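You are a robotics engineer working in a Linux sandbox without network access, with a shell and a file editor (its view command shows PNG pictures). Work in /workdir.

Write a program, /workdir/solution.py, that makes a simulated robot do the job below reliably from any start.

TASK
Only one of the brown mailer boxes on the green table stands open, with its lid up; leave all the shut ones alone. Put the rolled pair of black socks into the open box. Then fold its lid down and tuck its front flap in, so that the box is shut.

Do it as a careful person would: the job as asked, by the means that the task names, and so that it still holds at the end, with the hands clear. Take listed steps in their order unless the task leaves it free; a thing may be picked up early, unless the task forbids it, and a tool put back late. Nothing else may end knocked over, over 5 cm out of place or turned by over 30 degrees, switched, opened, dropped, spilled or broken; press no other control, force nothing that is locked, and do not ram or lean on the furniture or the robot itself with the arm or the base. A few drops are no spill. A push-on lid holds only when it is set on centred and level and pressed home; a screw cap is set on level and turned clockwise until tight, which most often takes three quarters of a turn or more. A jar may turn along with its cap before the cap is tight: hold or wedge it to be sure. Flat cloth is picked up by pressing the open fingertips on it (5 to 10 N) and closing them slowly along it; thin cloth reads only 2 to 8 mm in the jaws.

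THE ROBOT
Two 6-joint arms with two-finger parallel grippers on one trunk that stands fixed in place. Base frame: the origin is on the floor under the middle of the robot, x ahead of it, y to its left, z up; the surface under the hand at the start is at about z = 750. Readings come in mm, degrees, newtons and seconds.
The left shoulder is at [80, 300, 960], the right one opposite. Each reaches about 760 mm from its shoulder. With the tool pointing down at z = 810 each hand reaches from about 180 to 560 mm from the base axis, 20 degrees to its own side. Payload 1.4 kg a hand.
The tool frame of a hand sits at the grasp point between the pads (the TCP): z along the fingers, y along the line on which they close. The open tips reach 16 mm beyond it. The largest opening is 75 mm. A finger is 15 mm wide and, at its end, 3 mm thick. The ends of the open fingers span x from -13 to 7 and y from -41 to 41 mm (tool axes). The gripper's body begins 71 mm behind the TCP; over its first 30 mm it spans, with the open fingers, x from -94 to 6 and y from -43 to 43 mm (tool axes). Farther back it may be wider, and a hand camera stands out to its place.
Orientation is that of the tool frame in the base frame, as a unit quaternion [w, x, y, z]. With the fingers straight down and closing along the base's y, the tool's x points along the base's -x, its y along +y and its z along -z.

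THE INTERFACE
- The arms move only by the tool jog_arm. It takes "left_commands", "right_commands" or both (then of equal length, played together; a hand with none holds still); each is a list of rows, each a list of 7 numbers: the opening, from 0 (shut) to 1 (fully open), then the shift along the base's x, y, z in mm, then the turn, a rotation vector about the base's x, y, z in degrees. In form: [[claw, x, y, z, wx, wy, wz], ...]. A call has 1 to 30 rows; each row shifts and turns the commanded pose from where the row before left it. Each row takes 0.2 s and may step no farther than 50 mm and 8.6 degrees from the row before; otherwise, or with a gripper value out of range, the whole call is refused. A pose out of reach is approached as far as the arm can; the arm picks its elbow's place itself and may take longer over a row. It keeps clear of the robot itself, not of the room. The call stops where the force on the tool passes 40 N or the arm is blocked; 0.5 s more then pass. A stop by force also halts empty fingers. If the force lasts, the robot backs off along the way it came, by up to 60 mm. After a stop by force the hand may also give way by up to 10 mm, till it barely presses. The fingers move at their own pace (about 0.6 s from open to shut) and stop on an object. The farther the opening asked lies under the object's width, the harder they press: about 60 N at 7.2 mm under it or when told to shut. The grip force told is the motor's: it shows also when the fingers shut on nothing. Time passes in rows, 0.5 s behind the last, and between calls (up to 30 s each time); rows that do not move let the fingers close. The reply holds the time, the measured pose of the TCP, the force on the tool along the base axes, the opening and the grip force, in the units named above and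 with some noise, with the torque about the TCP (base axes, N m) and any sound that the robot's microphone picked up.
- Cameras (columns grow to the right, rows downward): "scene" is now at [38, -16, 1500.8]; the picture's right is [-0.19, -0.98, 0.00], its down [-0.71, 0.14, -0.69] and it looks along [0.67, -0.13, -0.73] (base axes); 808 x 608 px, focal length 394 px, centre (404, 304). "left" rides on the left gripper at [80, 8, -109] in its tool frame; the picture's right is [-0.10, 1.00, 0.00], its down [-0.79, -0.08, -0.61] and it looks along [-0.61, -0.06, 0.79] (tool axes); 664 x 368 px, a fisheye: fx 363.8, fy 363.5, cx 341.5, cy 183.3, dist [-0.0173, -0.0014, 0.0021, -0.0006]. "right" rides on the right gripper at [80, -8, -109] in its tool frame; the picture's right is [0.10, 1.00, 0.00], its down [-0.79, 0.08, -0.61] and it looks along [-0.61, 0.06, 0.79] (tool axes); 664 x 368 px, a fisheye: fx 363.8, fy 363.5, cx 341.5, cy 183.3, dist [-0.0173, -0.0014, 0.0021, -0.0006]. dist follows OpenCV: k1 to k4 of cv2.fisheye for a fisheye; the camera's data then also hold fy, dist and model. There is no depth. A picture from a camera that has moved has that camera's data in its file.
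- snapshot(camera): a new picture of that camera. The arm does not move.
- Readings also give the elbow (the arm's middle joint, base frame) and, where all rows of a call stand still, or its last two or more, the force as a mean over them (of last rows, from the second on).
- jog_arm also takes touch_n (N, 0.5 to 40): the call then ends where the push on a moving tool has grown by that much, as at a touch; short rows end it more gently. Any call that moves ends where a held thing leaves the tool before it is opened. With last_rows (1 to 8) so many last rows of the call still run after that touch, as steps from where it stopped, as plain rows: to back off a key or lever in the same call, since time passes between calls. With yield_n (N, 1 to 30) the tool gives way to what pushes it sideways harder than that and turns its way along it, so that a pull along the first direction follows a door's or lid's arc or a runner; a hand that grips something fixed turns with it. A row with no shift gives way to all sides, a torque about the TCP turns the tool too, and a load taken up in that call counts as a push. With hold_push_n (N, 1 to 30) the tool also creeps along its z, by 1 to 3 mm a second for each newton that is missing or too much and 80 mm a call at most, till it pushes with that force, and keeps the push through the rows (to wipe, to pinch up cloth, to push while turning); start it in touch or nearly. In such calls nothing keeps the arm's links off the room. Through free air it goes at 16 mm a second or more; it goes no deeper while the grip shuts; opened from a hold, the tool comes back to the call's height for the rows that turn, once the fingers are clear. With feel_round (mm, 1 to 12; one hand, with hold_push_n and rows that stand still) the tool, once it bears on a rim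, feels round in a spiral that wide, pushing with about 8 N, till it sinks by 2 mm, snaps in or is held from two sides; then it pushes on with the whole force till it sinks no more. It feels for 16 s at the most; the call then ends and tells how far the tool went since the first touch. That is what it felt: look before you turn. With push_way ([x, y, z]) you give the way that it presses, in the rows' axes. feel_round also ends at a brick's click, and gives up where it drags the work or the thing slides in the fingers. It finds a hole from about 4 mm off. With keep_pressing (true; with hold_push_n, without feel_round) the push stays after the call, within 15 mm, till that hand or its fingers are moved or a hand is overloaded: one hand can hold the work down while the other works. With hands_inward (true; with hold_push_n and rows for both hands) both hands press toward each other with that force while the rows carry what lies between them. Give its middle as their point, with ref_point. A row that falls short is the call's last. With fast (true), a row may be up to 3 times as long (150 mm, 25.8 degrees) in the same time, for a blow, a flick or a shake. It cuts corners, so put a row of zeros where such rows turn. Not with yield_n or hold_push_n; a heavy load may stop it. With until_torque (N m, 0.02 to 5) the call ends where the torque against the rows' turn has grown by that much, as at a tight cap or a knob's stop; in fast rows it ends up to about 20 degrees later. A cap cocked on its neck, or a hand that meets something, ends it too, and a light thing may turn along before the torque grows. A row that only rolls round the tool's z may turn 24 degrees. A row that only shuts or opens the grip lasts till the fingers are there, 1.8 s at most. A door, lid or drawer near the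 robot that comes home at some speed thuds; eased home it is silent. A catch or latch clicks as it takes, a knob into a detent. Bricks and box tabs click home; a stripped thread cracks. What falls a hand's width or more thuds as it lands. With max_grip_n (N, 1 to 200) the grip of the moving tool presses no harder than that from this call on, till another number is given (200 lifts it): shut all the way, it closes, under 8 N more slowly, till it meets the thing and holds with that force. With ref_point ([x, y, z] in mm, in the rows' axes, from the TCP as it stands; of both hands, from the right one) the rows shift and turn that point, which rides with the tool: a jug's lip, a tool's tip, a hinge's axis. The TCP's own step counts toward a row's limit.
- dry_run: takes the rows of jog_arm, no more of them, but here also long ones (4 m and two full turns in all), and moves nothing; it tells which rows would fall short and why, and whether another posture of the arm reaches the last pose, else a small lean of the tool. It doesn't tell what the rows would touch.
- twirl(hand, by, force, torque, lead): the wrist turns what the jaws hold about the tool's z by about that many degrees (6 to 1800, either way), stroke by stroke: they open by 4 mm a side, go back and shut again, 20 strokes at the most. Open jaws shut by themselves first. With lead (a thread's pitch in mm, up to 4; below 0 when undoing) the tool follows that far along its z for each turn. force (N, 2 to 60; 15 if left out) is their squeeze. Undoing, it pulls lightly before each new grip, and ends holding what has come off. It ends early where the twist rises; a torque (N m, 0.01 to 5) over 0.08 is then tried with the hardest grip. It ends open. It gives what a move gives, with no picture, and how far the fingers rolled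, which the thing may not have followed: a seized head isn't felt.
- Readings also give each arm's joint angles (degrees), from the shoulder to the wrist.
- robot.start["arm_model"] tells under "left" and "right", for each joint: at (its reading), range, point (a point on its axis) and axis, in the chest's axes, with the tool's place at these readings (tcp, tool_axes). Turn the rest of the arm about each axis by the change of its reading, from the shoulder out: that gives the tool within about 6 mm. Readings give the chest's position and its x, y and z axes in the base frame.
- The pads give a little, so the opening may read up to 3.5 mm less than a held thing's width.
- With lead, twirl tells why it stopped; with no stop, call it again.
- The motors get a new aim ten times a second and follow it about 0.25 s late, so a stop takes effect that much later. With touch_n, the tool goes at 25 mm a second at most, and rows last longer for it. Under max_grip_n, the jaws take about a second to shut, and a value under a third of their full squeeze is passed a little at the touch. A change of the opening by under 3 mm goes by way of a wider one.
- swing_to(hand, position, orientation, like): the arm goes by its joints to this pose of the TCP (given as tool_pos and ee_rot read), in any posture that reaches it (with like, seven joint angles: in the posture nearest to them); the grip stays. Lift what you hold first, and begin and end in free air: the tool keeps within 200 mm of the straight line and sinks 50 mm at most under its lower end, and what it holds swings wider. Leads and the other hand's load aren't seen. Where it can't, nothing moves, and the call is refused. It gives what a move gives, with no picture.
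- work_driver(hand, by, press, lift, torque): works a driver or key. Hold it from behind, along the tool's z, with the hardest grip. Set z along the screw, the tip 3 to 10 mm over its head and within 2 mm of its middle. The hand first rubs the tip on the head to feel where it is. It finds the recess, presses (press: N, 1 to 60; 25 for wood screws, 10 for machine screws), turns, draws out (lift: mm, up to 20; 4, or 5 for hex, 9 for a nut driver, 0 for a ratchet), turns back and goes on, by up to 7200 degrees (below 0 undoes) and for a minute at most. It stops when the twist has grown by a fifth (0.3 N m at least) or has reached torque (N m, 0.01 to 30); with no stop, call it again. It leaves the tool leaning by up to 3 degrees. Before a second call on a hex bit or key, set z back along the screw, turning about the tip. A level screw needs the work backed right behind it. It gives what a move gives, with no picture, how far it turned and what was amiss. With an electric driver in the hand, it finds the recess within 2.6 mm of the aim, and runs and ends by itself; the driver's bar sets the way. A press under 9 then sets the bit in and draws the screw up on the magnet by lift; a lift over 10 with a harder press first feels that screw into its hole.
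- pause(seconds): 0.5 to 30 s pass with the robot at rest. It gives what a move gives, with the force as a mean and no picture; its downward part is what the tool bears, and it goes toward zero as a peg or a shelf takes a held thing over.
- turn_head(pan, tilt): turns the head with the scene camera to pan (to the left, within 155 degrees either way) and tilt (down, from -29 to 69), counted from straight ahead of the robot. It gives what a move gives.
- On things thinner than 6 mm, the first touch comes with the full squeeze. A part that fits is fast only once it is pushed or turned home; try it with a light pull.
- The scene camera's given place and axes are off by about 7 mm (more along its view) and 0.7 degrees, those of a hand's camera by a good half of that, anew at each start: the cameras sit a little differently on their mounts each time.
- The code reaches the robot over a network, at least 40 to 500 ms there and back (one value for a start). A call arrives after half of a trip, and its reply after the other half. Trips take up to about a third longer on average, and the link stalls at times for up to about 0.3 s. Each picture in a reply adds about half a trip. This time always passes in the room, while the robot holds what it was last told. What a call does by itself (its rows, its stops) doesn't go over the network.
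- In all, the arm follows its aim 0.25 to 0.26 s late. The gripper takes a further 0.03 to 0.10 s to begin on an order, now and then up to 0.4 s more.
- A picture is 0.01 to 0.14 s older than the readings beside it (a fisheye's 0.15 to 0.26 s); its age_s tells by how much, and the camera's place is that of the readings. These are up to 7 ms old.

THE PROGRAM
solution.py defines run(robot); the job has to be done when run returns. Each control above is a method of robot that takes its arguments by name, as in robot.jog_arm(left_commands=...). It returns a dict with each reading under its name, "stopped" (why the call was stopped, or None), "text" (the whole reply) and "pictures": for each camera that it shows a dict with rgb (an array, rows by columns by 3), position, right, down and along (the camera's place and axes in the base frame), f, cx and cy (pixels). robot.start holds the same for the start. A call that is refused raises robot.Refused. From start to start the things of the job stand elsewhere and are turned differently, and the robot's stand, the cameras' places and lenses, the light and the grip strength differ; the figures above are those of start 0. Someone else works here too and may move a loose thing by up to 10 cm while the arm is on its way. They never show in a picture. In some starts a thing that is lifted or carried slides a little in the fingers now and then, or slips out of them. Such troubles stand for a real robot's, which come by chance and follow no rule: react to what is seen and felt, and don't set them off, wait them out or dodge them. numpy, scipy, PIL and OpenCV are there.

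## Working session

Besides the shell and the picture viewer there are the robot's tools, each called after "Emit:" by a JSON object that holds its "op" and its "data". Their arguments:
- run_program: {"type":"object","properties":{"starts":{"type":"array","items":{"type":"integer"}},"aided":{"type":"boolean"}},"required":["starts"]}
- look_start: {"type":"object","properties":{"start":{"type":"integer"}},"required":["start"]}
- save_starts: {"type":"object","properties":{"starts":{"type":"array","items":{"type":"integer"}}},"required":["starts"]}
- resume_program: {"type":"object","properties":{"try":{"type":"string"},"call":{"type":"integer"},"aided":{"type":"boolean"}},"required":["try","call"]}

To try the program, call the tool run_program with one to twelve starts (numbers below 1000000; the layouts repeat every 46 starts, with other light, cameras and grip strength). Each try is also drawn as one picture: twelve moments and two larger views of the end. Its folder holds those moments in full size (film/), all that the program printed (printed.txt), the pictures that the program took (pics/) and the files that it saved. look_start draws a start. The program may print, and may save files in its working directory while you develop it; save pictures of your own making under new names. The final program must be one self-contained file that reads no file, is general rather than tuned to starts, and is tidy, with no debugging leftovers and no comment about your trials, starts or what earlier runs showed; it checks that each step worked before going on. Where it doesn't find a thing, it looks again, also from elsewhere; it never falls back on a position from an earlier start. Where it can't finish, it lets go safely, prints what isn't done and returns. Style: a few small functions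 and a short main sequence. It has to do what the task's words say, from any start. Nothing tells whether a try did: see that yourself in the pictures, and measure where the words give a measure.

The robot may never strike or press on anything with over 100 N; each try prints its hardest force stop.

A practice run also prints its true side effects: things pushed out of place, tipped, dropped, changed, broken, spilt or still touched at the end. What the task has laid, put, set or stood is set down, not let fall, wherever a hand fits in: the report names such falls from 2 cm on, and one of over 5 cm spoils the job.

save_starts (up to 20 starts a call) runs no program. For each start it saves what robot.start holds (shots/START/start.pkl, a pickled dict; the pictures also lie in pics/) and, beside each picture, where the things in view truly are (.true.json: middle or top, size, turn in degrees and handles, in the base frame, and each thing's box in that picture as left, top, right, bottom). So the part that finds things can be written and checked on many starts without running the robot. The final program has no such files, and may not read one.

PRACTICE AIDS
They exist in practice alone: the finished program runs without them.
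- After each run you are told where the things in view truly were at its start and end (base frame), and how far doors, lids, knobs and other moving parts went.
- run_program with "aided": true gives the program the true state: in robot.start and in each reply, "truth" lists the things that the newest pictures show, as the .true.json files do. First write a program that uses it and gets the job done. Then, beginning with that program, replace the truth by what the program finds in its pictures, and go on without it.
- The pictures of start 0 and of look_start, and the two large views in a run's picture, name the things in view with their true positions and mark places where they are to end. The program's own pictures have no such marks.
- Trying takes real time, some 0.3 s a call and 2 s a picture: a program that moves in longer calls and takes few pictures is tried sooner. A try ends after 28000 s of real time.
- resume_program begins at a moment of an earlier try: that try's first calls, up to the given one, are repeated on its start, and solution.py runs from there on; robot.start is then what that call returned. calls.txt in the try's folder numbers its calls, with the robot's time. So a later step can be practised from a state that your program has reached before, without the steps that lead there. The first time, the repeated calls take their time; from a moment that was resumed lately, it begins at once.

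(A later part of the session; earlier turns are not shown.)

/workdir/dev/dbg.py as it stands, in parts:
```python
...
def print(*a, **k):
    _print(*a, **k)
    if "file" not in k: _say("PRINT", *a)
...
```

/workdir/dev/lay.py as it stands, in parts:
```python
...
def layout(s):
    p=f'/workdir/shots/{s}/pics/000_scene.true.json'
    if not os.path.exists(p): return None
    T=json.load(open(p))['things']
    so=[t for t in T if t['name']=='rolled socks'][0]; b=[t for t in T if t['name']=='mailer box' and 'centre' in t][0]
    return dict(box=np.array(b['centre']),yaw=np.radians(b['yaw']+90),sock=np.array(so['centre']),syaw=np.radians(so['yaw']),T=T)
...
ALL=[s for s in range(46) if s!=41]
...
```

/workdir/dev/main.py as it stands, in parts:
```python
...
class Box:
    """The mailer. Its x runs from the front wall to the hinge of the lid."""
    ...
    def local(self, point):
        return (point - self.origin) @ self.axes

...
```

```bash
cd /workdir/dev; sed -n 420,810p main.py
```

```text
        part = behind_walls(view, box, centre)
        match, roll = max((fit_roll(part, Roll(*centre, yaw)) for yaw in (0, 1, 2)), key=lambda f: f[0])
        if view.shares(roll.solids(), np.maximum(view.green, view.card), 8)[1] > 0.35:
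            found.append((match, roll))
    return max(found, key=lambda f: f[0])[1]


def camera_offset(view, fingers, shade, free):
    """The shift along the camera's first few axes that makes the fingers show where the arm reads them."""
    def shifted(x):
        return [f - view.axes[:, :free] @ x for f in fingers]
    x = np.zeros(free)
    for blur, step in (12, 6), (4, 2):
        weights = zoom(view.contrast(shade, blur), 2)
        x = fit(lambda x: view.overlap(shifted(x), weights), x, step)
    return np.r_[x, np.zeros(3 - free)] * (np.linalg.norm(x) < 35)


# ---------------------------------------------------------------- the robot

class Arm:
    """One arm: p and R are the pose it was told, at and axes the pose it reads."""

    def __init__(self, robot, side):
        self.robot, self.side, self.sign = robot, side, SIDES[side]
        self.base = np.array([60.0, 300.0 * self.sign, 960.0])
        self.read(robot.start)
        self.p, self.R, self.claw = self.at, self.axes, float(self.width > 70)
        self.loaded = self.thud = False

    def read(self, reply):
        self.at = np.array(reply[f"{self.side}_tool_pos"])
        self.axes = Rotation.from_quat(np.roll(reply[f"{self.side}_ee_rot"], -1)).as_matrix()
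        self.width = reply[f"{self.side}_gripper_width"]
        self.q = inverse(self.base, self.at, self.axes)[0]

    def jog(self, rows, **options):
        for k in range(0, len(rows), 30):
            reply = self.robot.jog_arm(**{f"{self.side}_commands": np.array(rows[k:k + 30]).tolist()}, **options)
            self.read(reply)
            self.thud |= "thud" in reply["text"]
            if reply["stopped"]:
                self.p, self.R = self.at, self.axes
                self.loaded &= "left the tool" not in reply["stopped"]
                raise Trouble(f"the {self.side} arm {reply['stopped']}")

    def move(self, *poses, speed=100):
        """Go straight from pose to pose, at this many mm a second at most."""
        rows = []
        for p, R in poses:
            step = np.r_[p - self.p, Rotation.from_matrix(R @ self.R.T).as_rotvec(degrees=True)]
            n = int(max(np.linalg.norm(step[:3]) / (0.2 * speed), np.linalg.norm(step[3:]) / 8)) + 1
            rows += [[self.claw, *step / n]] * n
            self.p, self.R = p, R
        self.jog(rows)

    def follow(self, postures, speed=200):
        way = [self.q]
        for q in postures:
            way += list(np.linspace(way[-1], q, int(abs(q - way[-1]).max() / 0.1) + 2)[1:])
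        self.move(*zip(*forward(self.base, np.array(way[1:]))[:2]), speed=speed)

    def settle(self, p, R, tries=3):
        """Go to a pose nearby and take out what the soft joints leave of the way."""
        for _ in range(tries):
            self.move((p + np.clip(self.p - self.at, -12, 12), R), speed=50)
            if np.linalg.norm(p - self.at) < 3:
                break

    def grip(self, claw, shift=np.zeros(3)):
        """Open or shut the fingers slowly while the hand shifts."""
        rows = [[c, *shift / 8, 0, 0, 0] for c in np.linspace(self.claw, claw, 9)[1:]]
        self.claw, self.p = claw, self.p + shift
        self.jog(rows + [[claw, *np.zeros(6)]] * 3, max_grip_n=30)
        self.loaded = claw == 0 and self.width > 1.5

    def blocks(self):
        centres, radii, _ = balls(self.base, self.q, self.width)
        return [block(c, max(r, 25), self.axes) for c, r in zip(centres[0], radii) if r > 20 or r == 9]

    def outline(self, margin, smallest=0):
        centres, radii, _ = balls(self.base, self.q, self.width, self.loaded)
        return [c + (1.25 * r + margin) * ATTITUDES[:60, 0] for c, r in zip(centres[0], radii) if r > smallest]

    def fingers(self, margin=0):
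        cuts = [list(product((back - margin, 6.5 + margin), (-margin, thick + margin), (z + margin,)))
                for back, thick, z in ((-6, 2.5, 13.5), (-15, 6, -5.5), (-64, 25, -56))]
        return [self.at + (np.array(a + b) + [0, self.width / 2, 0]) * [1, s, 1] @ self.axes.T
                for a, b in zip(cuts, cuts[1:]) for s in (-1, 1)]


class Station:
    """The robot and what it knows of its table."""

    def __init__(self, robot):
        self.robot = robot
        self.arms = [Arm(robot, side) for side in SIDES]
        self.box = None
        self.offsets = {"scene": np.zeros(3)}
        for arm in self.arms:
            view = View(robot.start["pictures"][arm.side])
            self.offsets[arm.side] = camera_offset(view, arm.fingers(), view.dark, 3)

    def other(self, arm):
        return self.arms[arm is self.arms[0]]

    def picture(self, camera):
        reply = self.robot.pause(seconds=0.5)
        for arm in self.arms:
            arm.read(reply)
        return View(self.robot.snapshot(camera=camera)["pictures"][camera], self.offsets[camera])

    def look(self):
        return self.picture("scene").without([s for arm in self.arms for s in arm.outline(12)])

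    def look_from(self, arm):
        view = self.picture(arm.side)
        return view.without(arm.fingers(2) + [arm.at + (CORNERS * [50, 70, 12] + [-44, 0, -74]) @ arm.axes.T])

    def face(self, point):
        x, y, z = point - self.robot.start["pictures"]["scene"]["position"]
        self.robot.turn_head(pan=float(np.degrees(np.arctan2(y, x))), tilt=min(65.0, float(np.degrees(np.arctan2(-z, np.hypot(x, y))))))

    def fixtures(self, arm):
        """What an arm has to keep clear of besides the box: the robot itself and whatever stands behind the box."""
        trunk = [block([0, 0, 700], [160, 400, 195]), block([-20, 0, 1200], [70, 70, 400])]
        behind = block(self.box.point("tray", [520, 0, 400]), [200, 1000, 400], self.box.axes)
        return trunk + [block(a.base, [50, 50, 70]) for a in self.arms] + [behind]

    def travel(self, arm, goal):
        """Take an arm to a posture, over whatever lies on the table; a load stays over the table."""
        def crowded(q):
            body = balls(arm.base, q, max(arm.width, OPENING * arm.claw), arm.loaded)
            overhang = (-self.box.local(body[0][:, 0])[:, 0] - HALF_DEPTH).clip(0) / 150 * arm.loaded
            return np.c_[crowding(body, blocks, extra=30), overhang]
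        blocks = [block([0, 0, TABLE], [2000, 2000, 95]), *self.box.blocks(), *self.fixtures(arm), *self.other(arm).blocks()]
        arm.follow(*cheapest([plan_way(arm.q, goal, crowded)], "find a clear way"))

    def park(self, arm, outward=0.6):
        """Fold an arm up, turned outward and clear of the lid's way."""
        q = np.array([(arm.sign * yaw, *FOLDED[1:]) for yaw in np.arange(-0.4, 1.7, 0.1)])
        cost = 30 * crowding(balls(arm.base, q, OPENING), self.box.swept(), extra=30).max(1) + abs(arm.sign * q[:, 0] - outward)
        if abs(q[cost.argmin()] - arm.q).max() > 0.07:
            self.travel(arm, q[cost.argmin()])

    def recheck(self, folds=None):
        """Find the box anew, in one of the given states of lid and flap; tell whether it stands where it stood."""
        old, view = self.box, self.look()
        places = [(old.x + dx, old.y + dy, old.yaw + a) for dx, dy, a in product(*[range(-120, 121, 40)] * 2, (-0.3, 0, 0.3))]
        box = fit_box(view, [Box(*place, *fold) for place in places for fold in folds or [(old.lid, old.flap)]])
        if box is None:
            raise Trouble("the box does not show where and how it should")
        self.box = box
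        return box.shift_from(old) < 10


# ---------------------------------------------------------------- the job

def find_box(station):
    """Find the open box, turning the head if need be, and get both arms out of the way."""
    guesses = [Box(*g) for g in product(range(250, 900, 60), range(-600, 601, 60), np.radians(range(-80, 81, 20)))]
    for y in (None, 0, 400, -400):
        if y is not None:
            station.face(np.array([550, y, TABLE + 100]))
        station.box = fit_box(station.look(), guesses)
        if station.box:
            break
    else:
        raise Trouble("the open box is not in sight")
    for arm in station.arms:
        arm.move((arm.p + max(0, TABLE + 190 - arm.p[2]) * UP, arm.R))
        station.park(arm)
    station.face(station.box.point("tray", [-30, 60, 60]))
    station.recheck()


def align_camera(station):
    """Show the head camera a hand over the box, so that it sees things where the arms read them."""
    box, plans = station.box, []
    for arm in station.arms:
        tip = box.point("tray", [-110, 0, WALL + 90])
        aim = unit(unit((tip - arm.base) * [1, 1, 0]) - 0.3 * UP)
        plans.append((*plan_stroke(arm.base, [(tip, aim, box.blocks() + station.fixtures(arm))]), arm))
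    stroke, arm = cheapest(plans, "reach over the box")
    arm.claw = 0
    station.travel(arm, stroke[0])
    view = station.picture("scene").without(arm.outline(5, smallest=15))
    station.offsets["scene"] = station.offsets["scene"] + camera_offset(view, arm.fingers(), view.black, 2)
    station.park(arm)
    station.recheck()


def views_of_table(station):
    """Pictures from one viewpoint after another."""
    yield station.look()
    for outward in (1.2, 0.0):
        for arm in station.arms:
            station.park(arm, outward)
        yield station.look()
    for arm in station.arms:
        tip = station.box.point("tray", [-60, 300 * arm.sign, 260])
        cost, stroke = plan_stroke(arm.base, [(tip, -UP, station.box.blocks() + station.fixtures(arm))])
        if cost < 2:
            arm.claw = 1
            station.travel(arm, stroke[0])
            yield station.look_from(arm)
            station.park(arm)


def find_socks(station):
    for view in views_of_table(station):
        if roll := find_roll(view, station.box):
            return roll
    raise Trouble("the socks are not in sight")


def choose_grasp(station, roll):
    """The arm and the slant of its hand that do best at both taking the roll and laying it into the box."""
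    plans = []
    for arm, slant in product(station.arms, np.radians(range(-48, 49, 6))):
        blocks = station.box.blocks() + station.fixtures(arm)
        cost = plan_grasp(arm.base, arm.q, roll, slant, blocks)[0]
        if cost < min([40] + [plan[0] for plan in plans]):
            plans.append((cost + plan_release(arm.base, station.box, slant, blocks)[0], arm, slant))
    return cheapest(plans, "take the socks to the box")


def pick_up(station, arm, slant, roll):
    """Close in on the roll under the hand's camera and grip it; gives the grasp."""
    def grasp():
        return cheapest([plan_grasp(arm.base, arm.q, roll, slant, blocks)], "reach the socks")
    blocks = station.box.blocks() + station.fixtures(arm)
    p, R, shut = grasp()
    arm.claw = 1
    station.travel(arm, inverse(arm.base, *raised(arm.base, p - 30 * R[:, 2], R))[0])
    for distance, doubt in (80, 55), (42, 25):
        arm.settle(p - distance * R[:, 2], R, tries=1)
        match, seen = fit_roll(station.look_from(arm), roll)
        if match < 0.6 or np.linalg.norm(seen.centre - roll.centre) > doubt or abs(np.sin(seen.yaw - roll.yaw)) > 0.5:
            raise Trouble("the socks do not lie where they were seen")
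        roll = seen
        p, R, shut = grasp()
    arm.settle(p - 32 * R[:, 2], R)
    arm.settle(p, R, tries=2)
    arm.grip(0, shut - p)
    if not arm.loaded:
        arm.grip(1, p - shut)
        raise Trouble("the fingers missed the socks")
    return p, R, shut


def set_down(arm, p, R, shut):
    """Lower the roll from carrying height, let go of it and draw the hand up."""
    arm.move((shut + 25 * UP, R))
    arm.move((shut - 2 * UP, R), speed=40)
    arm.grip(1, p - shut + 8 * UP)
    arm.move((arm.p + 30 * unit(UP - R[:, 2]), R), raised(arm.base, p, R))


def lay_in(station, arm, slant):
    """Carry the roll over the box and set it down on its floor."""
    for _ in range(3):
        blocks = station.box.blocks() + station.fixtures(arm)
        p, R, shut = cheapest([plan_release(arm.base, station.box, slant, blocks)], "reach into the box")
        station.travel(arm, inverse(arm.base, *raised(arm.base, p, R))[0])
        if station.recheck():
            return set_down(arm, p, R, shut)
    raise Trouble("the box does not stand still")


def stow_socks(station):
    roll = find_socks(station)
    arm, slant = choose_grasp(station, roll)
    p, R, shut = pick_up(station, arm, slant, roll)
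    try:
        arm.move(raised(arm.base, p, R))
        lay_in(station, arm, slant)
    finally:
        if arm.loaded:
            station.travel(arm, inverse(arm.base, *raised(arm.base, p, R))[0])
            set_down(arm, p, R, shut)
    station.park(arm)
    station.recheck()
    if not find_socks(station).stowed_in(station.box):
        raise Trouble("the socks do not lie well inside the box")


def plan_sweep(station, arm, radius, lead):
    """A stroke that comes in behind the lid from the side, lead degrees off it, and takes it along its arc."""
    box, steps = station.box, []
    side = np.sign(box.local(arm.base)[1])
    for across, lid in [(215, box.lid), (170, box.lid), (125, box.lid)] + [(125, a) for a in np.linspace(box.lid, 42 - lead, 5)[1:]]:
        tip, ahead = replace(box, lid=lid + lead).point("lid", [-radius, side * across, 0]), replace(box, lid=lid)
        steps.append((tip, ahead.inward("lid"), ahead.swept() + station.fixtures(arm)))
    return steps


def fold_lid(station):
    """Take the lid forward until it sinks shut by its weight."""
    for _ in range(3):
        sweeps = [(arm, plan_sweep(station, arm, *shape)) for arm in station.arms for shape in product((140, 190, 250), (12, 20, 28))]
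        arm, steps = cheapest([(plan_stroke(arm.base, steps[2:3])[0], arm, steps) for arm, steps in sweeps], "reach behind the lid")
        stroke, = cheapest([plan_stroke(arm.base, steps)], "sweep the lid down")
        station.park(station.other(arm))
        arm.claw = 0
        station.travel(arm, stroke[0])
        if station.recheck():
            break
    arm.follow(stroke[1:], speed=70)
    station.robot.pause(seconds=1.5)
    station.recheck([(0, 80), (15, 90), (30, 90), (80, 90)])
    if station.box.lid > 0:
        raise Trouble("the lid has not come down")


def plan_tuck(station, arm, across):
    """Cost and strokes for this arm to fold the flap while the other holds the lid down."""
    box, holder = station.box, station.other(arm)
    stages = [(replace(box, flap=flap), 2) for flap in np.linspace(box.flap, 0, 7)]
    spot = [-56, np.clip(box.local(arm.base)[1], -across, across)]
    steps = [(b.point("flap", [*spot, gap]), b.inward("flap"), b.blocks() + station.fixtures(arm)) for b, gap in [(box, 55)] + stages]
    cost, fold = plan_stroke(arm.base, steps)
    if fold is None:
        return (cost,)
    centres, radii, _ = balls(arm.base, fold[[0, 3, -1]], 0)
    blocks = box.blocks() + station.fixtures(holder) + [block(c, r) for body in centres for c, r in zip(body, radii) if r > 20]
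    spot = [-140, np.clip(box.local(holder.base)[1], -70, 70)]
    more, hold = plan_stroke(holder.base, [(box.point("lid", [*spot, gap]), -UP, blocks) for gap in (60, 2)])
    return cost + more + across / 60, arm, fold, hold


def tuck_flap(station):
    """Hold the lid down with one hand and swing the flap, ears first, against the front wall with the other."""
    for _ in range(3):
        arm, fold, hold = cheapest([plan_tuck(station, *way) for way in product(station.arms, (0, 110))], "reach the front flap")
        holder = station.other(arm)
        holder.claw = arm.claw = 0
        station.park(arm)
        station.travel(holder, hold[0])
        station.travel(arm, fold[0])
        if station.recheck():
            break
    inward = station.box.axes[:, 0]
    holder.follow(hold[1:], speed=60)
    holder.move((holder.p - 36 * UP, holder.R), speed=30)
    arm.thud = False
    arm.follow(fold[1:], speed=40)
    for _ in range(4):
        if not arm.thud:
            arm.move((arm.p + 7 * inward, arm.R))
    arm.move((arm.p - 45 * inward + 10 * UP, arm.R), (arm.p - 45 * inward + 110 * UP, arm.R))
    holder.follow(hold[:1])
    for arm in arm, holder:
        station.park(arm)
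    station.recheck([(0, 0), (0, 20), (0, 50), (0, 80)])
    if station.box.flap > 0:
        raise Trouble("the front flap still stands out")


def let_go(station):
    """Open the hands, draw them back and up, and fold the arms."""
    for arm in station.arms:
        if arm.at[2] < TABLE + 120:
            back = arm.at - 40 * arm.axes[:, 2]
            arm.move((back, arm.axes), raised(arm.base, back, arm.axes))
        if station.box:
            station.park(arm)


def attempt(step, station, tries):
    for _ in range(tries):
        try:
            step(station)
            return True
        except (Trouble, station.robot.Refused) as trouble:
            print(f"{step.__name__}: {trouble}")
        with suppress(Trouble, station.robot.Refused):
            let_go(station)
    return False


def run(robot):
    station = Station(robot)
    steps = [(find_box, 2), (align_camera, 2), (stow_socks, 6), (fold_lid, 3), (tuck_flap, 3)]
    for k, (step, tries) in enumerate(steps):
        if not attempt(step, station, tries):
            print("Not done:", ", ".join(s.__name__.replace("_", " ") for s, _ in steps[k:]))
            return
    print("The socks are in the box and the box is shut.")
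```

```bash
cd /workdir/dev; cat dbg.py; echo -----; cat sim.py; echo -----; cat ed.py lg.sh snaps.py mont.py t9.py lay.py
```

```text
# ======== debug wrapper
import pickle, time as _time
np.set_printoptions(precision=1, suppress=True, linewidth=200)
def _tell(r):
    T = r.get("truth") or []
    if isinstance(T, dict): T = T["things"]
    return " ".join([f"{t['name'].split()[-2][0]}{t['name'].split()[-1][0]}={t['now']}" for t in T if 'now' in t and t['name'] != 'dust flap' and (t['now'] or 'lid' in t['name'])] + [f"{t['name'].split()[-1]}={[int(c) for c in t['centre']]},{t.get('yaw')},{t.get('tilt')}" for t in T if t['name'] in ('mailer box', 'rolled socks') and 'centre' in t])
_log = open("log.txt", "w")
def _say(*a): print(*a, file=_log, flush=True)
class _Spy:
    def __init__(s, robot): s.r = robot; s.start = robot.start; s.Refused = robot.Refused; s.n = 0; s.last = robot.start
    def __getattr__(s, name):
        def call(**kw):
            s.last = getattr(s.r, name)(**kw); s.n += 1
            if name == "snapshot": _say(f"  #{s.n} snap", kw["camera"], _tell(s.last))
            extra = [l for l in s.last["text"].split("\n") if l.startswith("heard")]
            if extra or s.last.get("stopped"): _say(f"  #{s.n} !!", extra, s.last.get("stopped"))
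            return s.last
        return call
def _wrap(owner, name, show):
    f = owner[name] if isinstance(owner, dict) else getattr(owner, name)
    def g(*a, **k):
        t = _time.process_time(); r = f(*a, **k); m = show(r, *a)
        if m is not None: _say(f"{name}[{_time.process_time() - t:.1f}s]", m)
        return r
    g.__name__ = name
    owner.__setitem__(name, g) if isinstance(owner, dict) else setattr(owner, name, g)
_G = globals()
_wrap(Arm, "jog", lambda r, a, rows: f"#{a.robot.n} {a.side[0]} t={a.robot.last['time']} n={len(rows)} at={a.at} err={a.at - a.p} {np.degrees(Rotation.from_matrix(a.axes @ a.R.T).magnitude()):.1f} q={np.degrees(a.q).round().astype(int)} F={a.robot.last[a.side + '_wrist_force']} w={a.width} {_tell(a.robot.last)}")
_wrap(_G, "fit_box", lambda b, v, g: b and f"{b.x:.1f} {b.y:.1f} {np.degrees(b.yaw) - 90:.1f} lid {b.lid:.1f} flap {b.flap:.1f} {100 * np.array(v.shares(b.solids(), v.card, 5))}" or "none")
_wrap(_G, "fit_roll", lambda r, v, g: f"{r[0]:.2f} {r[1].centre} {np.degrees(r[1].yaw) % 180:.0f}" if v.fisheye else None)
_wrap(_G, "find_roll", lambda r, v, b: r and f"{r.centre} {np.degrees(r.yaw) % 180:.0f} local {b.local(r.centre)}" or "none")
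_wrap(_G, "camera_offset", lambda r, *a: r)
_wrap(_G, "cheapest", lambda r, plans, what: f"{what} {min(p[0] for p in plans):.1f}")
_wrap(_G, "choose_grasp", lambda r, *a: f"{r[0].side} {np.degrees(r[1]):.0f}")
for _n in ("find_box", "align_camera", "pick_up", "set_down", "stow_socks", "fold_lid", "tuck_flap", "let_go"): _wrap(_G, _n, lambda r, *a: "========")
_run, _print = run, print
def print(*a, **k):
    _print(*a, **k)
    if "file" not in k: _say("PRINT", *a)
def run(robot):
    _run(_Spy(robot))
-----
"""kinematic dry simulation of all planners with truth in place of vision:  python3 sim.py [noise_mm] [layouts...]"""
import sys,time,main
from main import *
from lay import *
np.set_printoptions(precision=1, suppress=True, linewidth=200)
class Sim:
    class Refused(Exception): pass
    def __init__(s,n,noise):
        s.start=start(n); L=layout(n); g=np.random.default_rng(n+int(time.time()))
        s.P={k:np.array(s.start[k+'_tool_pos']) for k in SIDES}; s.R={k:Rotation.from_quat(np.roll(s.start[k+'_ee_rot'],-1)) for k in SIDES}; s.W={k:75. for k in SIDES}
        s.box=Box(*(L['box'][:2]+noise*g.uniform(-1,1,2)),L['yaw']); s.roll=Roll(*(L['sock'][:2]+noise*g.uniform(-1,1,2)),773.5,L['syaw']); s.held=None; s.rows=0; s.stage=''; s.room={}; s.trav=False
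    def rep(s):
        d=dict(s.start); d['stopped']=None; d['text']=''
        for k in SIDES: d[k+'_tool_pos']=s.P[k]; d[k+'_ee_rot']=np.roll(s.R[k].as_quat(),1); d[k+'_gripper_width']=s.W[k]
        return d
    def jog_arm(s,**kw):
        for k in SIDES:
            Q=[];base=np.array([60,300*SIDES[k],960.])
            for r in kw.get(k+'_commands',[]):
                assert np.linalg.norm(r[1:4])<=50 and np.linalg.norm(r[4:])<=8.6 and 0<=r[0]<=1
                s.P[k]=s.P[k]+r[1:4]; s.R[k]=Rotation.from_rotvec(r[4:],degrees=True)*s.R[k]; s.W[k]=75*r[0]; s.rows+=1
                if r[0]==0 and s.stage=='stow_socks' and np.linalg.norm(s.P[k]-s.roll.centre)<15: s.held=k
                if s.held==k:
                    s.W[k]=max(8,s.W[k]); x=s.R[k].as_matrix()[:,1]; s.roll=Roll(*s.P[k],np.arctan2(x[1],x[0])+np.pi/2)
                    if r[0]>0: s.held=None
                Q.append(inverse(base,s.P[k],s.R[k].as_matrix())[0])
            if Q and (s.trav or s.stage in('stow_socks','find_box')):
                c,r,w=balls(base,np.array(Q),s.W[k]); room=500-np.sqrt(crowding((c+[0,0,1e4],r,0*w),[(a+[0,0,1e4],b,h) for a,b,h in s.box.blocks()],500).max())*508
                key='trav' if s.trav else 'pick'; s.room[key]=min(s.room.get(key,(999,)),(round(room),s.stage[:4]))
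        return s.rep()
    def pause(s,seconds):
        if seconds>1: s.box=replace(s.box,lid=0,flap=80)
        return s.rep()
    def snapshot(s,camera): return s.start
    def turn_head(s,**k): return s.rep()
log=[]
main.camera_offset=lambda *a: np.zeros(3)
main.fit_box=lambda v,g,*a,**k: replace(R.box,flap=0) if any(b.flap==0 for b in g) and R.stage=='tuck_flap' else R.box
main.find_roll=lambda *a:R.roll
main.fit_roll=lambda *a:(1,R.roll)
_c=main.cheapest
def ch(plans,what):
    plans=list(plans); c=min([p[0] for p in plans],default=np.inf); w=what.split()[0][:2]+'_'+what.split()[-1]
    if (w!='fi_way' or c>10) and (not log or not log[-1].startswith(w)): log.append(f'{w} {c:.1f}')
    r=_c(plans,what)
    for a in r:
        if isinstance(a,Arm): log.append(a.side[0].upper())
    return r
main.cheapest=ch
_t=Station.travel
def tr(*a,**k):
    R.trav=True
    try: _t(*a,**k)
    finally: R.trav=False
Station.travel=tr
_a=main.attempt
def at(step,*a): R.stage=step.__name__; return _a(step,*a)
main.attempt=at
main.print=lambda *a: None if 'is shut' in a[0] else log.append('!!'+' '.join(a))
if __name__=='__main__':
  for n in list(map(int,sys.argv[2:])) or ALL:
    R=Sim(n,float(sys.argv[1])); log.clear(); t=time.time(); main.run(R); print(n,' '.join(log),*R.room.values(),R.rows,f'{time.time()-t:.0f}s',flush=True)
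-----
import re
class Ed:
    def __init__(s,p='/workdir/dev/main.py'): s.p=p; s.s=open(p).read()
    def rep(s,a,b,n=1):
        assert s.s.count(a)>=1 and (n==0 or s.s.count(a)==n),(s.s.count(a),a); s.s=s.s.replace(a,b)
    def fn(s,name,new,ind=''):
        """replace a whole def"""
        m=re.search(r'^%sdef %s\(.*?\n(?=\n*(?:%s\S|\S|\Z))'%(ind,name,ind),s.s,re.S|re.M); assert m,name
        s.s=s.s[:m.start()]+new.lstrip('\n')+s.s[m.end():]
    def save(s): open(s.p,'w').write(s.s)
#!/bin/bash
# lg.sh runprefix [all]
for d in /workdir/runs/$1*; do echo "== $d"
if [ -n "$2" ]; then sed 's/bl=79.9 ff=90.0//; s/jog\[0.0s\] //; s/,None,None//; s/ ff=90.0//; s/\.[0-9]\([], ]\)/\1/g; s/,//g; s/  */ /g' $d/log.txt; else grep -v -e '^jog' -e ' snap ' $d/log.txt | sed 's/  */ /g; s/cheapest\[0.0s\] //; s/ ========//' | tr '\n' '|'; echo; fi
done
import re,glob
from main import *
from lay import *
np.set_printoptions(precision=1, suppress=True, linewidth=200)
def snaps(run):
    """scene pictures of a run with the logged joint angles and truth"""
    F=sorted(glob.glob(run+'/pics/*_scene.png'))[1:]; Q={}; W={}; T={}; k=0
    for l in open(run+'/log.txt'):
        m=re.search(r' ([lr]) t=.*q=\[([^]]*)\].* w=([\d.]+)',l)
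        if m: Q[m[1]]=np.radians([float(x) for x in m[2].split()]); W[m[1]]=float(m[3])
        m=re.search(r'box=\[(-?\d+), (-?\d+), \d+\],(-?\d+)',l)
        if m: T['box']=[float(x) for x in m.groups()]
        if 'snap scene' in l:
            m=re.search(r'bl=(-?[\d.]+)(?: ff=(-?[\d.]+))?',l)
            if m: T['lid']=float(m[1]); T['flap']=float(m[2] or 0)
            if len(Q)==2:
                v=View(pic(F[k]))
                for s,y in (('l',300),('r',-300)):
                    c,r,_=balls(np.array([60,y,955.]),Q[s],W[s]); v=v.without([a+(1.25*b+12)*ATTITUDES[:60,0] for a,b in zip(c[0],r)])
                yield F[k],v,dict(T)
            k+=1
def overlay(v,solids,c,w,h,k=2):
    c=v.pixels(c).astype(int); row=[]
    for im in (v.picture['rgb'],np.dstack([(v.card*v.seen+1)*127]*3).astype(np.uint8)):
        im=cv2.resize(im,None,fx=k,fy=k,interpolation=cv2.INTER_CUBIC); cv2.drawContours(im,cv2.findContours(v.draw(solids,k),0,1)[0],-1,(255,0,0),1)
        row.append(im[(c[1]-h)*k:(c[1]+h)*k,(c[0]-w)*k:(c[0]+w)*k])
    return np.vstack(row)
import sys,glob
from PIL import Image, ImageDraw
# mont.py cols scale l,t,r,b files...
cols=int(sys.argv[1]); sc=float(sys.argv[2]); crop=None if sys.argv[3]=='-' else tuple(map(int,sys.argv[3].split(','))); F=sys.argv[4:]
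ims=[]
for f in F:
    im=Image.open(f).convert('RGB')
    if crop and im.size[1]>400: im=im.crop(crop)
    im=im.resize((int(im.size[0]*sc),int(im.size[1]*sc)),Image.LANCZOS); ImageDraw.Draw(im).text((2,2),f[-28:],fill=(255,0,0)); ims.append(im)
w=max(i.size[0] for i in ims);h=max(i.size[1] for i in ims)
M=Image.new('RGB',(w*cols,h*((len(ims)+cols-1)//cols)))
for i,im in enumerate(ims): M.paste(im,((i%cols)*w,(i//cols)*h))
M.save('/workdir/pics/a.png')
import time,sys
from main import *
from lay import *
np.set_printoptions(precision=1, suppress=True, linewidth=200)
class Fake:
    def __init__(s,st): s.start=st
    def snapshot(s,camera): return s.start
    def pause(s,seconds): return s.start
if __name__=='__main__':
  E=[]
  for s in range(60):
    L=layout(s)
    if not L: continue
    S=Station(Fake(start(s))); t=time.time(); v=S.look()
    b=fit_box(v,[Box(*g) for g in product(range(250, 900, 60), range(-600, 601, 60), np.radians(range(-80, 81, 20)))]); t1=time.time()
    if not b: print(s,'nobox'); continue
    r=find_roll(v,b)
    if not r: print(s,'noroll'); continue
    e=np.r_[b.origin[:2]-L['box'][:2],np.degrees(b.yaw-L['yaw']),r.centre-L['sock'],(np.degrees(r.yaw-L['syaw'])+90)%180-90,100*np.array(v.shares(b.solids(),v.card,5)),100*fit_roll(behind_walls(v,b,r.centre),r)[0],t1-t,time.time()-t1]; E.append(e)
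    if abs(e[:6]).max()>25 or abs(e[6])>12: print(s,e)
  E=np.array(E); print(E.mean(0),E.std(0),E.min(0),E.max(0),sep='\n')
  v=View(start(0)['pictures']['scene']); print(v.at_height(np.array([150,607]),893),v.at_height(np.array([600,500]),893))
import json,os,pickle,numpy as np
def layout(s):
    p=f'/workdir/shots/{s}/pics/000_scene.true.json'
    if not os.path.exists(p): return None
    T=json.load(open(p))['things']
    so=[t for t in T if t['name']=='rolled socks'][0]; b=[t for t in T if t['name']=='mailer box' and 'centre' in t][0]
    return dict(box=np.array(b['centre']),yaw=np.radians(b['yaw']+90),sock=np.array(so['centre']),syaw=np.radians(so['yaw']),T=T)
def start(s): return pickle.load(open(f'/workdir/shots/{s}/start.pkl','rb'))
ALL=[s for s in range(46) if s!=41]
def pic(path):
    from PIL import Image
    d=json.load(open(path.replace('.png','.json')))
    d={k:(np.array(v) if isinstance(v,list) else v) for k,v in d.items()}; d['rgb']=np.array(Image.open(path).convert('RGB')); return d
```

View /workdir/start0/pics/000_scene.png

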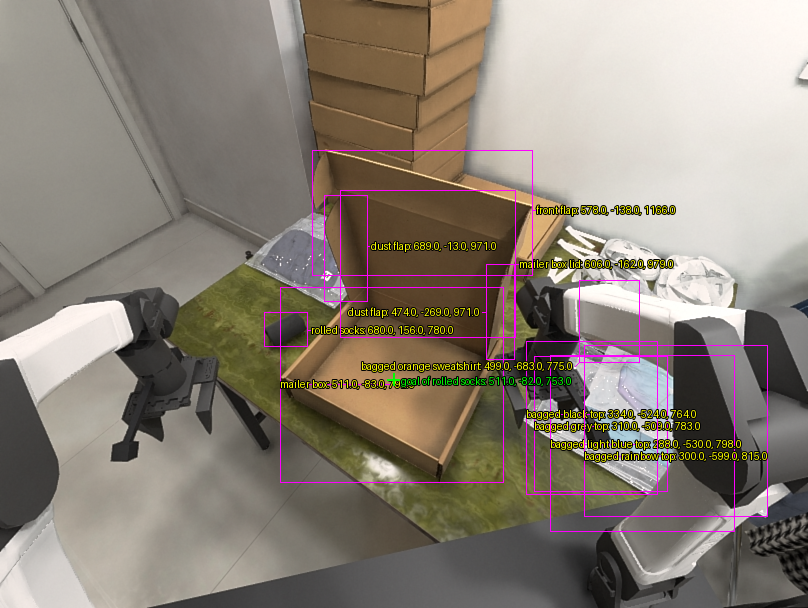

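```bash
cd /workdir/dev; cat > t16.py <<'E'
from main import *
from lay import *
for s in ALL:
    L=layout(s); b=Box(*L['box'][:2],L['yaw']); l=b.local(L['sock'])
    print(s,'box',L['box'][:2].astype(int),int(np.degrees(L['yaw'])+180)%360-180,'sock',L['sock'][:2].astype(int),'loc',l[:2].astype(int),int(np.degrees(L['syaw']-L['yaw']))%180, end=' | ' if s%2==0 else '\n')
E
python3 t16.py; echo; ./lg.sh 013_start24 all | cut -c1-210
```

```text
0 box [511 -83] -40 sock [680 156] loc [-24 291] 158 | 1 box [ 469 -101] -45 sock [677  91] loc [ 11 282] 31
2 box [544  -7] 45 sock [363 153] loc [-14 241] 91 | 3 box [543 -34] -52 sock [692 245] loc [-128  289] 30
4 box [538 -29] 44 sock [291 183] loc [-30 324] 93 | 5 box [520 -76] -46 sock [619 257] loc [-170  302] 76
6 box [558 -86] -3 sock [448 265] loc [-128  344] 48 | 7 box [ 549 -181] -45 sock [755 205] loc [-127  418] 177
8 box [ 603 -228] -49 sock [752 204] loc [-228  395] 97 | 9 box [533 -95] -45 sock [694 100] loc [-24 251] 173
10 box [ 600 -160] -39 sock [723 202] loc [-132  358] 18 | 11 box [ 569 -148] -40 sock [666 127] loc [-102  273] 32
12 box [384 260] 0 sock [266 616] loc [-118  356] 162 | 13 box [607 -15] 45 sock [315 214] loc [-44 368] 64
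14 box [484 -28] -42 sock [650 206] loc [-33 284] 66 | 15 box [ 628 -188] -41 sock [735 144] loc [-137  320] 119
16 box [ 551 -183] -45 sock [681 122] loc [-123  307] 130 | 17 box [622 -12] 44 sock [326 131] loc [-113  308] 110
18 box [588 -78] -45 sock [773 302] loc [-137  399] 17 | 19 box [523 -14] -45 sock [700 341] loc [-125  376] 43
20 box [501 -63] -45 sock [585 198] loc [-125  243] 31 | 21 box [485 -47] -45 sock [653 198] loc [-54 292] 170
22 box [ 541 -155] -49 sock [713 151] loc [-118  330] 117 | 23 box [581 -41] 45 sock [372 161] loc [ -4 290] 26
24 box [508   1] -45 sock [766 220] loc [ 27 337] 134 | 25 box [589 -80] -45 sock [643 291] loc [-224  300] 10
26 box [ 539 -100] -45 sock [771 261] loc [-91 419] 82 | 27 box [538 -42] -42 sock [786 267] loc [-22 395] 115
28 box [516 -78] -45 sock [619 199] loc [-123  268] 93 | 29 box [584 -38] 45 sock [396 211] loc [ 43 309] 106
30 box [ 600 -161] -45 sock [653 194] loc [-213  288] 91 | 31 box [483 -21] -46 sock [675 306] loc [-101  365] 121
32 box [ 602 -156] -47 sock [689 185] loc [-190  296] 61 | 33 box [524 -86] -45 sock [645 222] loc [-132  303] 113
34 box [545 -36] -45 sock [730 247] loc [-69 330] 158 | 35 box [577 -45] 45 sock [372 126] loc [-24 265] 40
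36 box [ 554 -187] -45 sock [598 173] loc [-223  285] 138 | 37 box [539 -30] -45 sock [720 291] loc [-98 354] 108
38 box [475 -37] -45 sock [643 236] loc [-74 311] 6 | 39 box [501  34] -41 sock [740 359] loc [-32 402] 94
40 box [ 557 -119] -45 sock [651 196] loc [-156  289] 40 | 42 box [ 554 -115] -45 sock [773 192] loc [-62 371] 146 | 43 box [515 -76] -45 sock [658 158] loc [-64 266] 86
44 box [ 599 -161] -45 sock [680 123] loc [-143  258] 172 | 45 box [569 -90] 0 sock [515 233] loc [-54 323] 126

== /workdir/runs/013_start24
camera_offset[0.2s] [ 5 0 -5]
camera_offset[0.2s] [ 0 0 -1]
 #2 snap scene socks=[766 220 780]-910 box=[508 1 792]-1350
fit_box[0.7s] 515 1 -134 lid 80 flap 90 [ 99 25 100. ]
#3 l t=4 n=3 at=[397 303 934] err=[-0 0 -5] 0 q=[ 0 25 84 71 0 0] F=[-0 -0 -2] w=75 socks=[766 220 780]-910 box=[508 1 792]-1350
cheapest[0.0s] find a clear way 1.6
#4 l t=7 n=7 at=[233 419 986] err=[ 1 1 -0] 0 q=[ 34 -14 114 69 0 0] F=[1 0 3] w=75 socks=[766 220 780]-910 box=[508 1 792]-1350
#5 r t=8 n=3 at=[ 397 -299 933] err=[-1 -0 -6] 0 q=[ 0 25 85 71 0 0] F=[-0 1 -3] w=75 socks=[766 220 780]-910 box=[508 1 792]-1350
cheapest[0.0s] find a clear way 1.6
#6 r t=10 n=7 at=[ 232 -418 987] err=[-0 -0 0] 0 q=[-35 -14 114 69 0 -1] F=[3 -0 3] w=75 socks=[766 220 780]-910
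 #9 snap scene socks=[766 220 780]-910
fit_box[0.4s] 518 2 -134 lid 80 flap 90 [ 99 28 100. ]
find_box[1.4s] ========
cheapest[0.0s] reach over the box 0.0
cheapest[0.0s] find a clear way 3.5
#10 l t=20 n=21 at=[429 87. 932] err=[2 0 3] 0 q=[-36 4 148 -45 -6 37] F=[1 0 0] w=0 socks=[766 220 780]-910 box=[508 1 792]-1350
 #12 snap scene socks=[766 220 780]-910 box=[508 1 792]-1350
camera_offset[0.1s] [-14 15 0. ]
cheapest[0.0s] find a clear way 3.3
#13 l t=27 n=20 at=[232 416 983] err=[ 0. -1 -3] 0 q=[ 34 -14 115 68 0 0] F=[-0 0 -4] w=0 socks=[766 220 780]-910
 #15 snap scene socks=[766 220 780]-910
fit_box[0.5s] 499 15 -134 lid 80 flap 90 [ 98 28 100. ]
align_camera[0.8s] ========
 #17 snap scene socks=[766 220 780]-910
find_roll[1.7s] [757 240. 773] 90 local [ 28 340 23]
cheapest[0.0s] take the socks to the box 4.0
choose_grasp[0.5s] left -12
cheapest[0.0s] reach the socks 4.0
cheapest[0.0s] find a clear way 2.5
#18 l t=41 n=30 at=[714. 252 954] err=[-4 3. 0] 0 q=[-6 47 64 16 7 85] F=[-9 1 -0] w=75 socks=[766 220 780]-910 box=[508 1 792]-1350
#19 l t=44 n=11 at=[690 255 857] err=[ 2 -1. 9] 0 q=[-6 51 74 9 7 85] F=[1 -0 1] w=75 socks=[690 222 780]-850 box=[508 1 792]-1350
 #21 snap left socks=[690 222 780]-850 box=[508 1 792]-1350
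fit_roll[0.1s] 0.00 [835 313 773] 176
PRINT stow_socks: the socks do not lie where they were seen
#22 l t=49 n=11 at=[ 662 263 1012] err=[ -0 -0 -13] 1 q=[-6 32 76 20 7 86] F=[-0 -1 -2] w=75 socks=[690 222 780]-850 box=[508 1 792]-1350
cheapest[0.0s] find a clear way 2.0
#23 l t=56 n=30 at=[236 420 987] err=[3 2 0] 0 q=[ 34 -14 114 68 0 0] F=[3 1 2] w=75 socks=[690 222 780]-850
let_go[0.0s] ========
 #25 snap scene socks=[690 222 780]-850
find_roll[1.5s] [679 240 774] 99 local [-27 286 24]
cheapest[0.0s] take the socks to the box 1.2
choose_grasp[0.5s] left 6
cheapest[0.0s] reach the socks 1.2
cheapest[0.0s] find a clear way 2.9
#26 l t=65 n=18 at=[665 239 954] err=[-0 2 4] 0 q=[ -1 56 37 59 3 -100] F=[-6 0 -0] w=75 socks=[690 222 780]-850 box=[508 1 792]-1350
#27 l t=68 n=10 at=[650 238 859] err=[0 1 7. ] 0 q=[ -1 59 49 50 3 -100] F=[7 0 1] w=75 socks=[690 222 780]-850 box=[508 1 792]-1350
 #29 snap left socks=[690 222 780]-850 box=[508 1 792]-1350
fit_roll[0.1s] 0.98 [683 210 795] 95
cheapest[0.0s] reach the socks 1.3
#30 l t=72 n=4 at=[662 211 845] err=[0 4 8] 0 q=[ -4 61 50 44 3 -98] F=[-5 0 1] w=75 socks=[690 222 780]-850 box=[508 1 792]-1350
 #32 snap left socks=[690 222 780]-850 box=[508 1 792]-1350
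fit_roll[0.1s] 0.94 [683 213 793] 94
cheapest[0.0s] reach the socks 1.1
#33 l t=75 n=2 at=[662 210 828] err=[-2 4 4] 0 q=[ -4 62 50 43 3 -98] F=[-7 0 -0] w=75 socks=[690 222 780]-850 box=[508 1 792]-1350
#34 l t=76 n=1 at=[667 210 833] err=[-0. 3 5] 0 q=[ -4 63 48 44 3 -98] F=[-10 0 0] w=75 socks=[690 222 780]-850 box=[508 1 792]-1350
#35 l t=78 n=4 at=[679 209 803] err=[0 4 5] 0 q=[ -4 70 41 43 3 -98] F=[-16 1 1] w=75 socks=[690 222 780]-850 box=[508 1 792]-1350
#36 l t=81 n=11 at=[688 206 795] err=[4 1 8] 1 q=[ -4 74 36 44 3 -97] F=[-9 1 2] w=10 socks=[697 221 771] box=[508 1 792]-1350
pick_up[0.3s] ========
#37 l t=84 n=8 at=[675 209 927] err=[ -3. 0 -15] 1 q=[ -3 57 40 51 3 -97] F=[-5 0 -3] w=3 socks=[684 220 898] box=[508 1 792]-1350
cheapest[0.0s] reach into the box 0.0
cheapest[0.0s] find a clear way 1.6
#38 l t=87 n=10 at=[452. 54 907] err=[-0 3. -7] 1 q=[-25 43 63 69 6 -71] F=[9 -3 0] w=3 socks=[462 67 879] box=[508 1 792]-1350
 #40 snap scene socks=[461 67 879] box=[508 1 792]-1350
fit_box[0.6s] 493 19 -135 lid 80 flap 90 [97 33 82]
cheapest[0.0s] reach into the box 0.0
cheapest[0.0s] find a clear way 0.2
#41 l t=91 n=3 at=[469 41 915] err=[-0 4 0] 0 q=[-25 44 60 69 7 -84] F=[-8 4 -2] w=3 socks=[477 55 888] box=[508 1 792]-1350
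 #43 snap scene socks=[475 54 887] box=[508 1 792]-1350
fit_box[0.5s] 492 20 -135 lid 80 flap 90 [97 33 81]
#44 l t=96 n=6 at=[467 37 804] err=[-2 1. 4] 0 q=[-26 57 61 62 6 -85] F=[-7 3 2] w=3 socks=[471 53 779] box=[508 1 792]-1350
#45 l t=98 n=4 at=[473 32 794] err=[ 4 -4 21] 2 q=[-26 59 61 59 7 -85] F=[-2 1 5] w=2 socks=[475 50 773] box=[508 1 792]-1350
#46 l t=101 n=11 at=[468 37 784. ] err=[-1 0 3. ] 0 q=[-25 60 61 60 6 -84] F=[-1 0 0] w=75 bl=79 socks=[468 57 779] box=[508 1 792]-1350
#47 l t=103 n=8 at=[467 38 903] err=[ -1 1 -11] 1 q=[-25 46 60 69 7 -84] F=[7 -2 0] w=75 bl=79 ff=89 socks=[468 57 778] box=[508 1 792]-1350
set_down[0.0s] ========
cheapest[0.0s] find a clear way 2.6
#48 l t=107 n=15 at=[233 418 988. ] err=[1 0 1] 0 q=[ 34 -14 114 69 0 0] F=[2 -0 0] w=75 bl=79 ff=89 socks=[468 57 778]
 #50 snap scene bl=79 ff=89 socks=[468 57 778]
fit_box[0.4s] 499 15 -134 lid 80 flap 90 [ 96 28 100. ]
 #52 snap scene bl=79 ff=89 socks=[468 57 778]
find_roll[1.6s] [458 73 773] 63 local [-69 13 23]
stow_socks[5.9s] ========
cheapest[0.0s] reach behind the lid 0.2
cheapest[0.0s] sweep the lid down 1.6
cheapest[0.0s] find a clear way 1.7
#53 r t=121 n=24 at=[ 457 -261. 1032] err=[-1 -3 -0] 0 q=[ -6 19 74 73 -42 -65] F=[-7 2 -4] w=0 bl=79 ff=89 socks=[468 57 778] box=[508 1 792]-1350
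 #55 snap scene bl=79 ff=89 socks=[468 57 778] box=[508 1 792]-1350
fit_box[0.4s] 499 15 -134 lid 80 flap 90 [ 96 28 100. ]
 #56 !! ['heard: thud'] None
#56 r t=128 n=22 at=[421 -94 973] err=[ 1. -2 4] 0 q=[ 15 30 75 67 -51 -50] F=[-5 -0 -1] w=0 bl=-0 ff=79 socks=[468 57 778] box=[508 1 792]-1350
 #59 snap scene bl=-0 ff=79 socks=[468 57 778] box=[508 1 792]-1350
fit_box[0.4s] 496 18 -134 lid 0 flap 80 [98 0 97]
fold_lid[2.4s] ========
cheapest[0.0s] reach the front flap 2.4
cheapest[0.0s] find a clear way 1.0
#60 r t=140 n=10 at=[452. -40 909] err=[-0 -1 2] 0 q=[ 39 42 64 69 1 -86] F=[-5 -4 -1] w=0 bl=-0 ff=79 socks=[468 57 778] box=[508 1 792]-1350
cheapest[0.0s] find a clear way 2.1
#61 l t=144 n=14 at=[334. 178 888] err=[-0 0 1. ] 0 q=[ -1 -7 149 4 30 -54] F=[-0 1 2] w=0 bl=-0 ff=79 socks=[468 57 778] box=[508 1 792]-1350
 #63 snap scene bl=-0 ff=79 socks=[468 57 778] box=[508 1 792]-1350
fit_box[0.4s] 495 18 -134 lid 0 flap 80 [98 0 70]
#64 r t=149 n=6 at=[455 -38. 854] err=[2. 0 5] 0 q=[ 40 49 64 65 2 -86] F=[0 0 1] w=0 bl=-0 ff=79 socks=[468 57 778] box=[508 1 792]-1350
#65 r t=151 n=7 at=[455 -38 850] err=[ 2 -0 37] 2 q=[ 40 48 67 63 4 -86] F=[1 4 14] w=0 bl=-0 ff=79 socks=[468 57 778] box=[508 1 792]-1350
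#66 l t=156 n=21 at=[373 138 780] err=[-5 3 -4] 1 q=[ -6 35 149 -45 35 -71] F=[-1 2 3] w=0 bl=-0 ff=24 socks=[468 57 778] box=[509 1 792]-1350
#67 l t=157 n=1 at=[377 133 780] err=[-5 3 -4] 1 q=[ -7 35 148 -45 34 -72] F=[-1 1 2] w=0 bl=-0 ff=18 socks=[468 57 778] box=[509 1 792]-1350
#68 l t=158 n=1 at=[382. 129 779] err=[-6 3 -5] 1 q=[ -7 35 147 -44 34 -73] F=[-3 2 2] w=0 bl=-0 ff=14 socks=[468 57 778] box=[509 1 792]-1350
#69 l t=159 n=1 at=[385 125 778] err=[-8 5 -6] 1 q=[ -8 36 146 -44 33 -73] F=[-2 3 0] w=0 bl=-0 ff=9 socks=[468 57 778] box=[509 1 792]-1350
#70 l t=160 n=1 at=[390 121 778. ] err=[-8 5 -7. ] 1 q=[ -9 36 144 -43 32 -74] F=[-2 3 -0] w=0 bl=-0 ff=4 socks=[468 57 778] box=[509 1 792]-1350
#71 l t=163 n=9 at=[365 149 889] err=[-1. 1 -5] 0 q=[ -4 3 148 -12 36 -69] F=[0 -0 -2] w=0 bl=-0 ff=4 socks=[468 57 778] box=[509 1 792]-1350
#72 r t=165 n=3 at=[451 -40. 900. ] err=[-1 -0 -6] 0 q=[ 39 43 65 68 1 -87] F=[0 0 -1] w=0 bl=-0 ff=4 socks=[468 57 778] box=[509 1 792]-1350
cheapest[0.0s] find a clear way 2.0
#73 l t=169 n=15 at=[233 417 981] err=[ 0 -0 -5] 0 q=[ 34 -14 115 68 0 0] F=[1 -1 -3] w=0 bl=-0 ff=4 socks=[468 57 778] box=[509 1 792]-1350
cheapest[0.0s] find a clear way 2.8
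#75 r t=177 n=32 at=[ 231 -418 987] err=[-0 -0 0] 0 q=[-34 -14 114 69 0 -1] F=[4 -2 3] w=0 bl=-0 ff=4 socks=[468 57 778]
 #77 snap scene bl=-0 ff=4 socks=[468 57 778]
fit_box[0.4s] 496 19 -134 lid 0 flap 0 [ 98 0 100. ]
tuck_flap[4.7s] ========
PRINT The socks are in the box and the box is shut.
```

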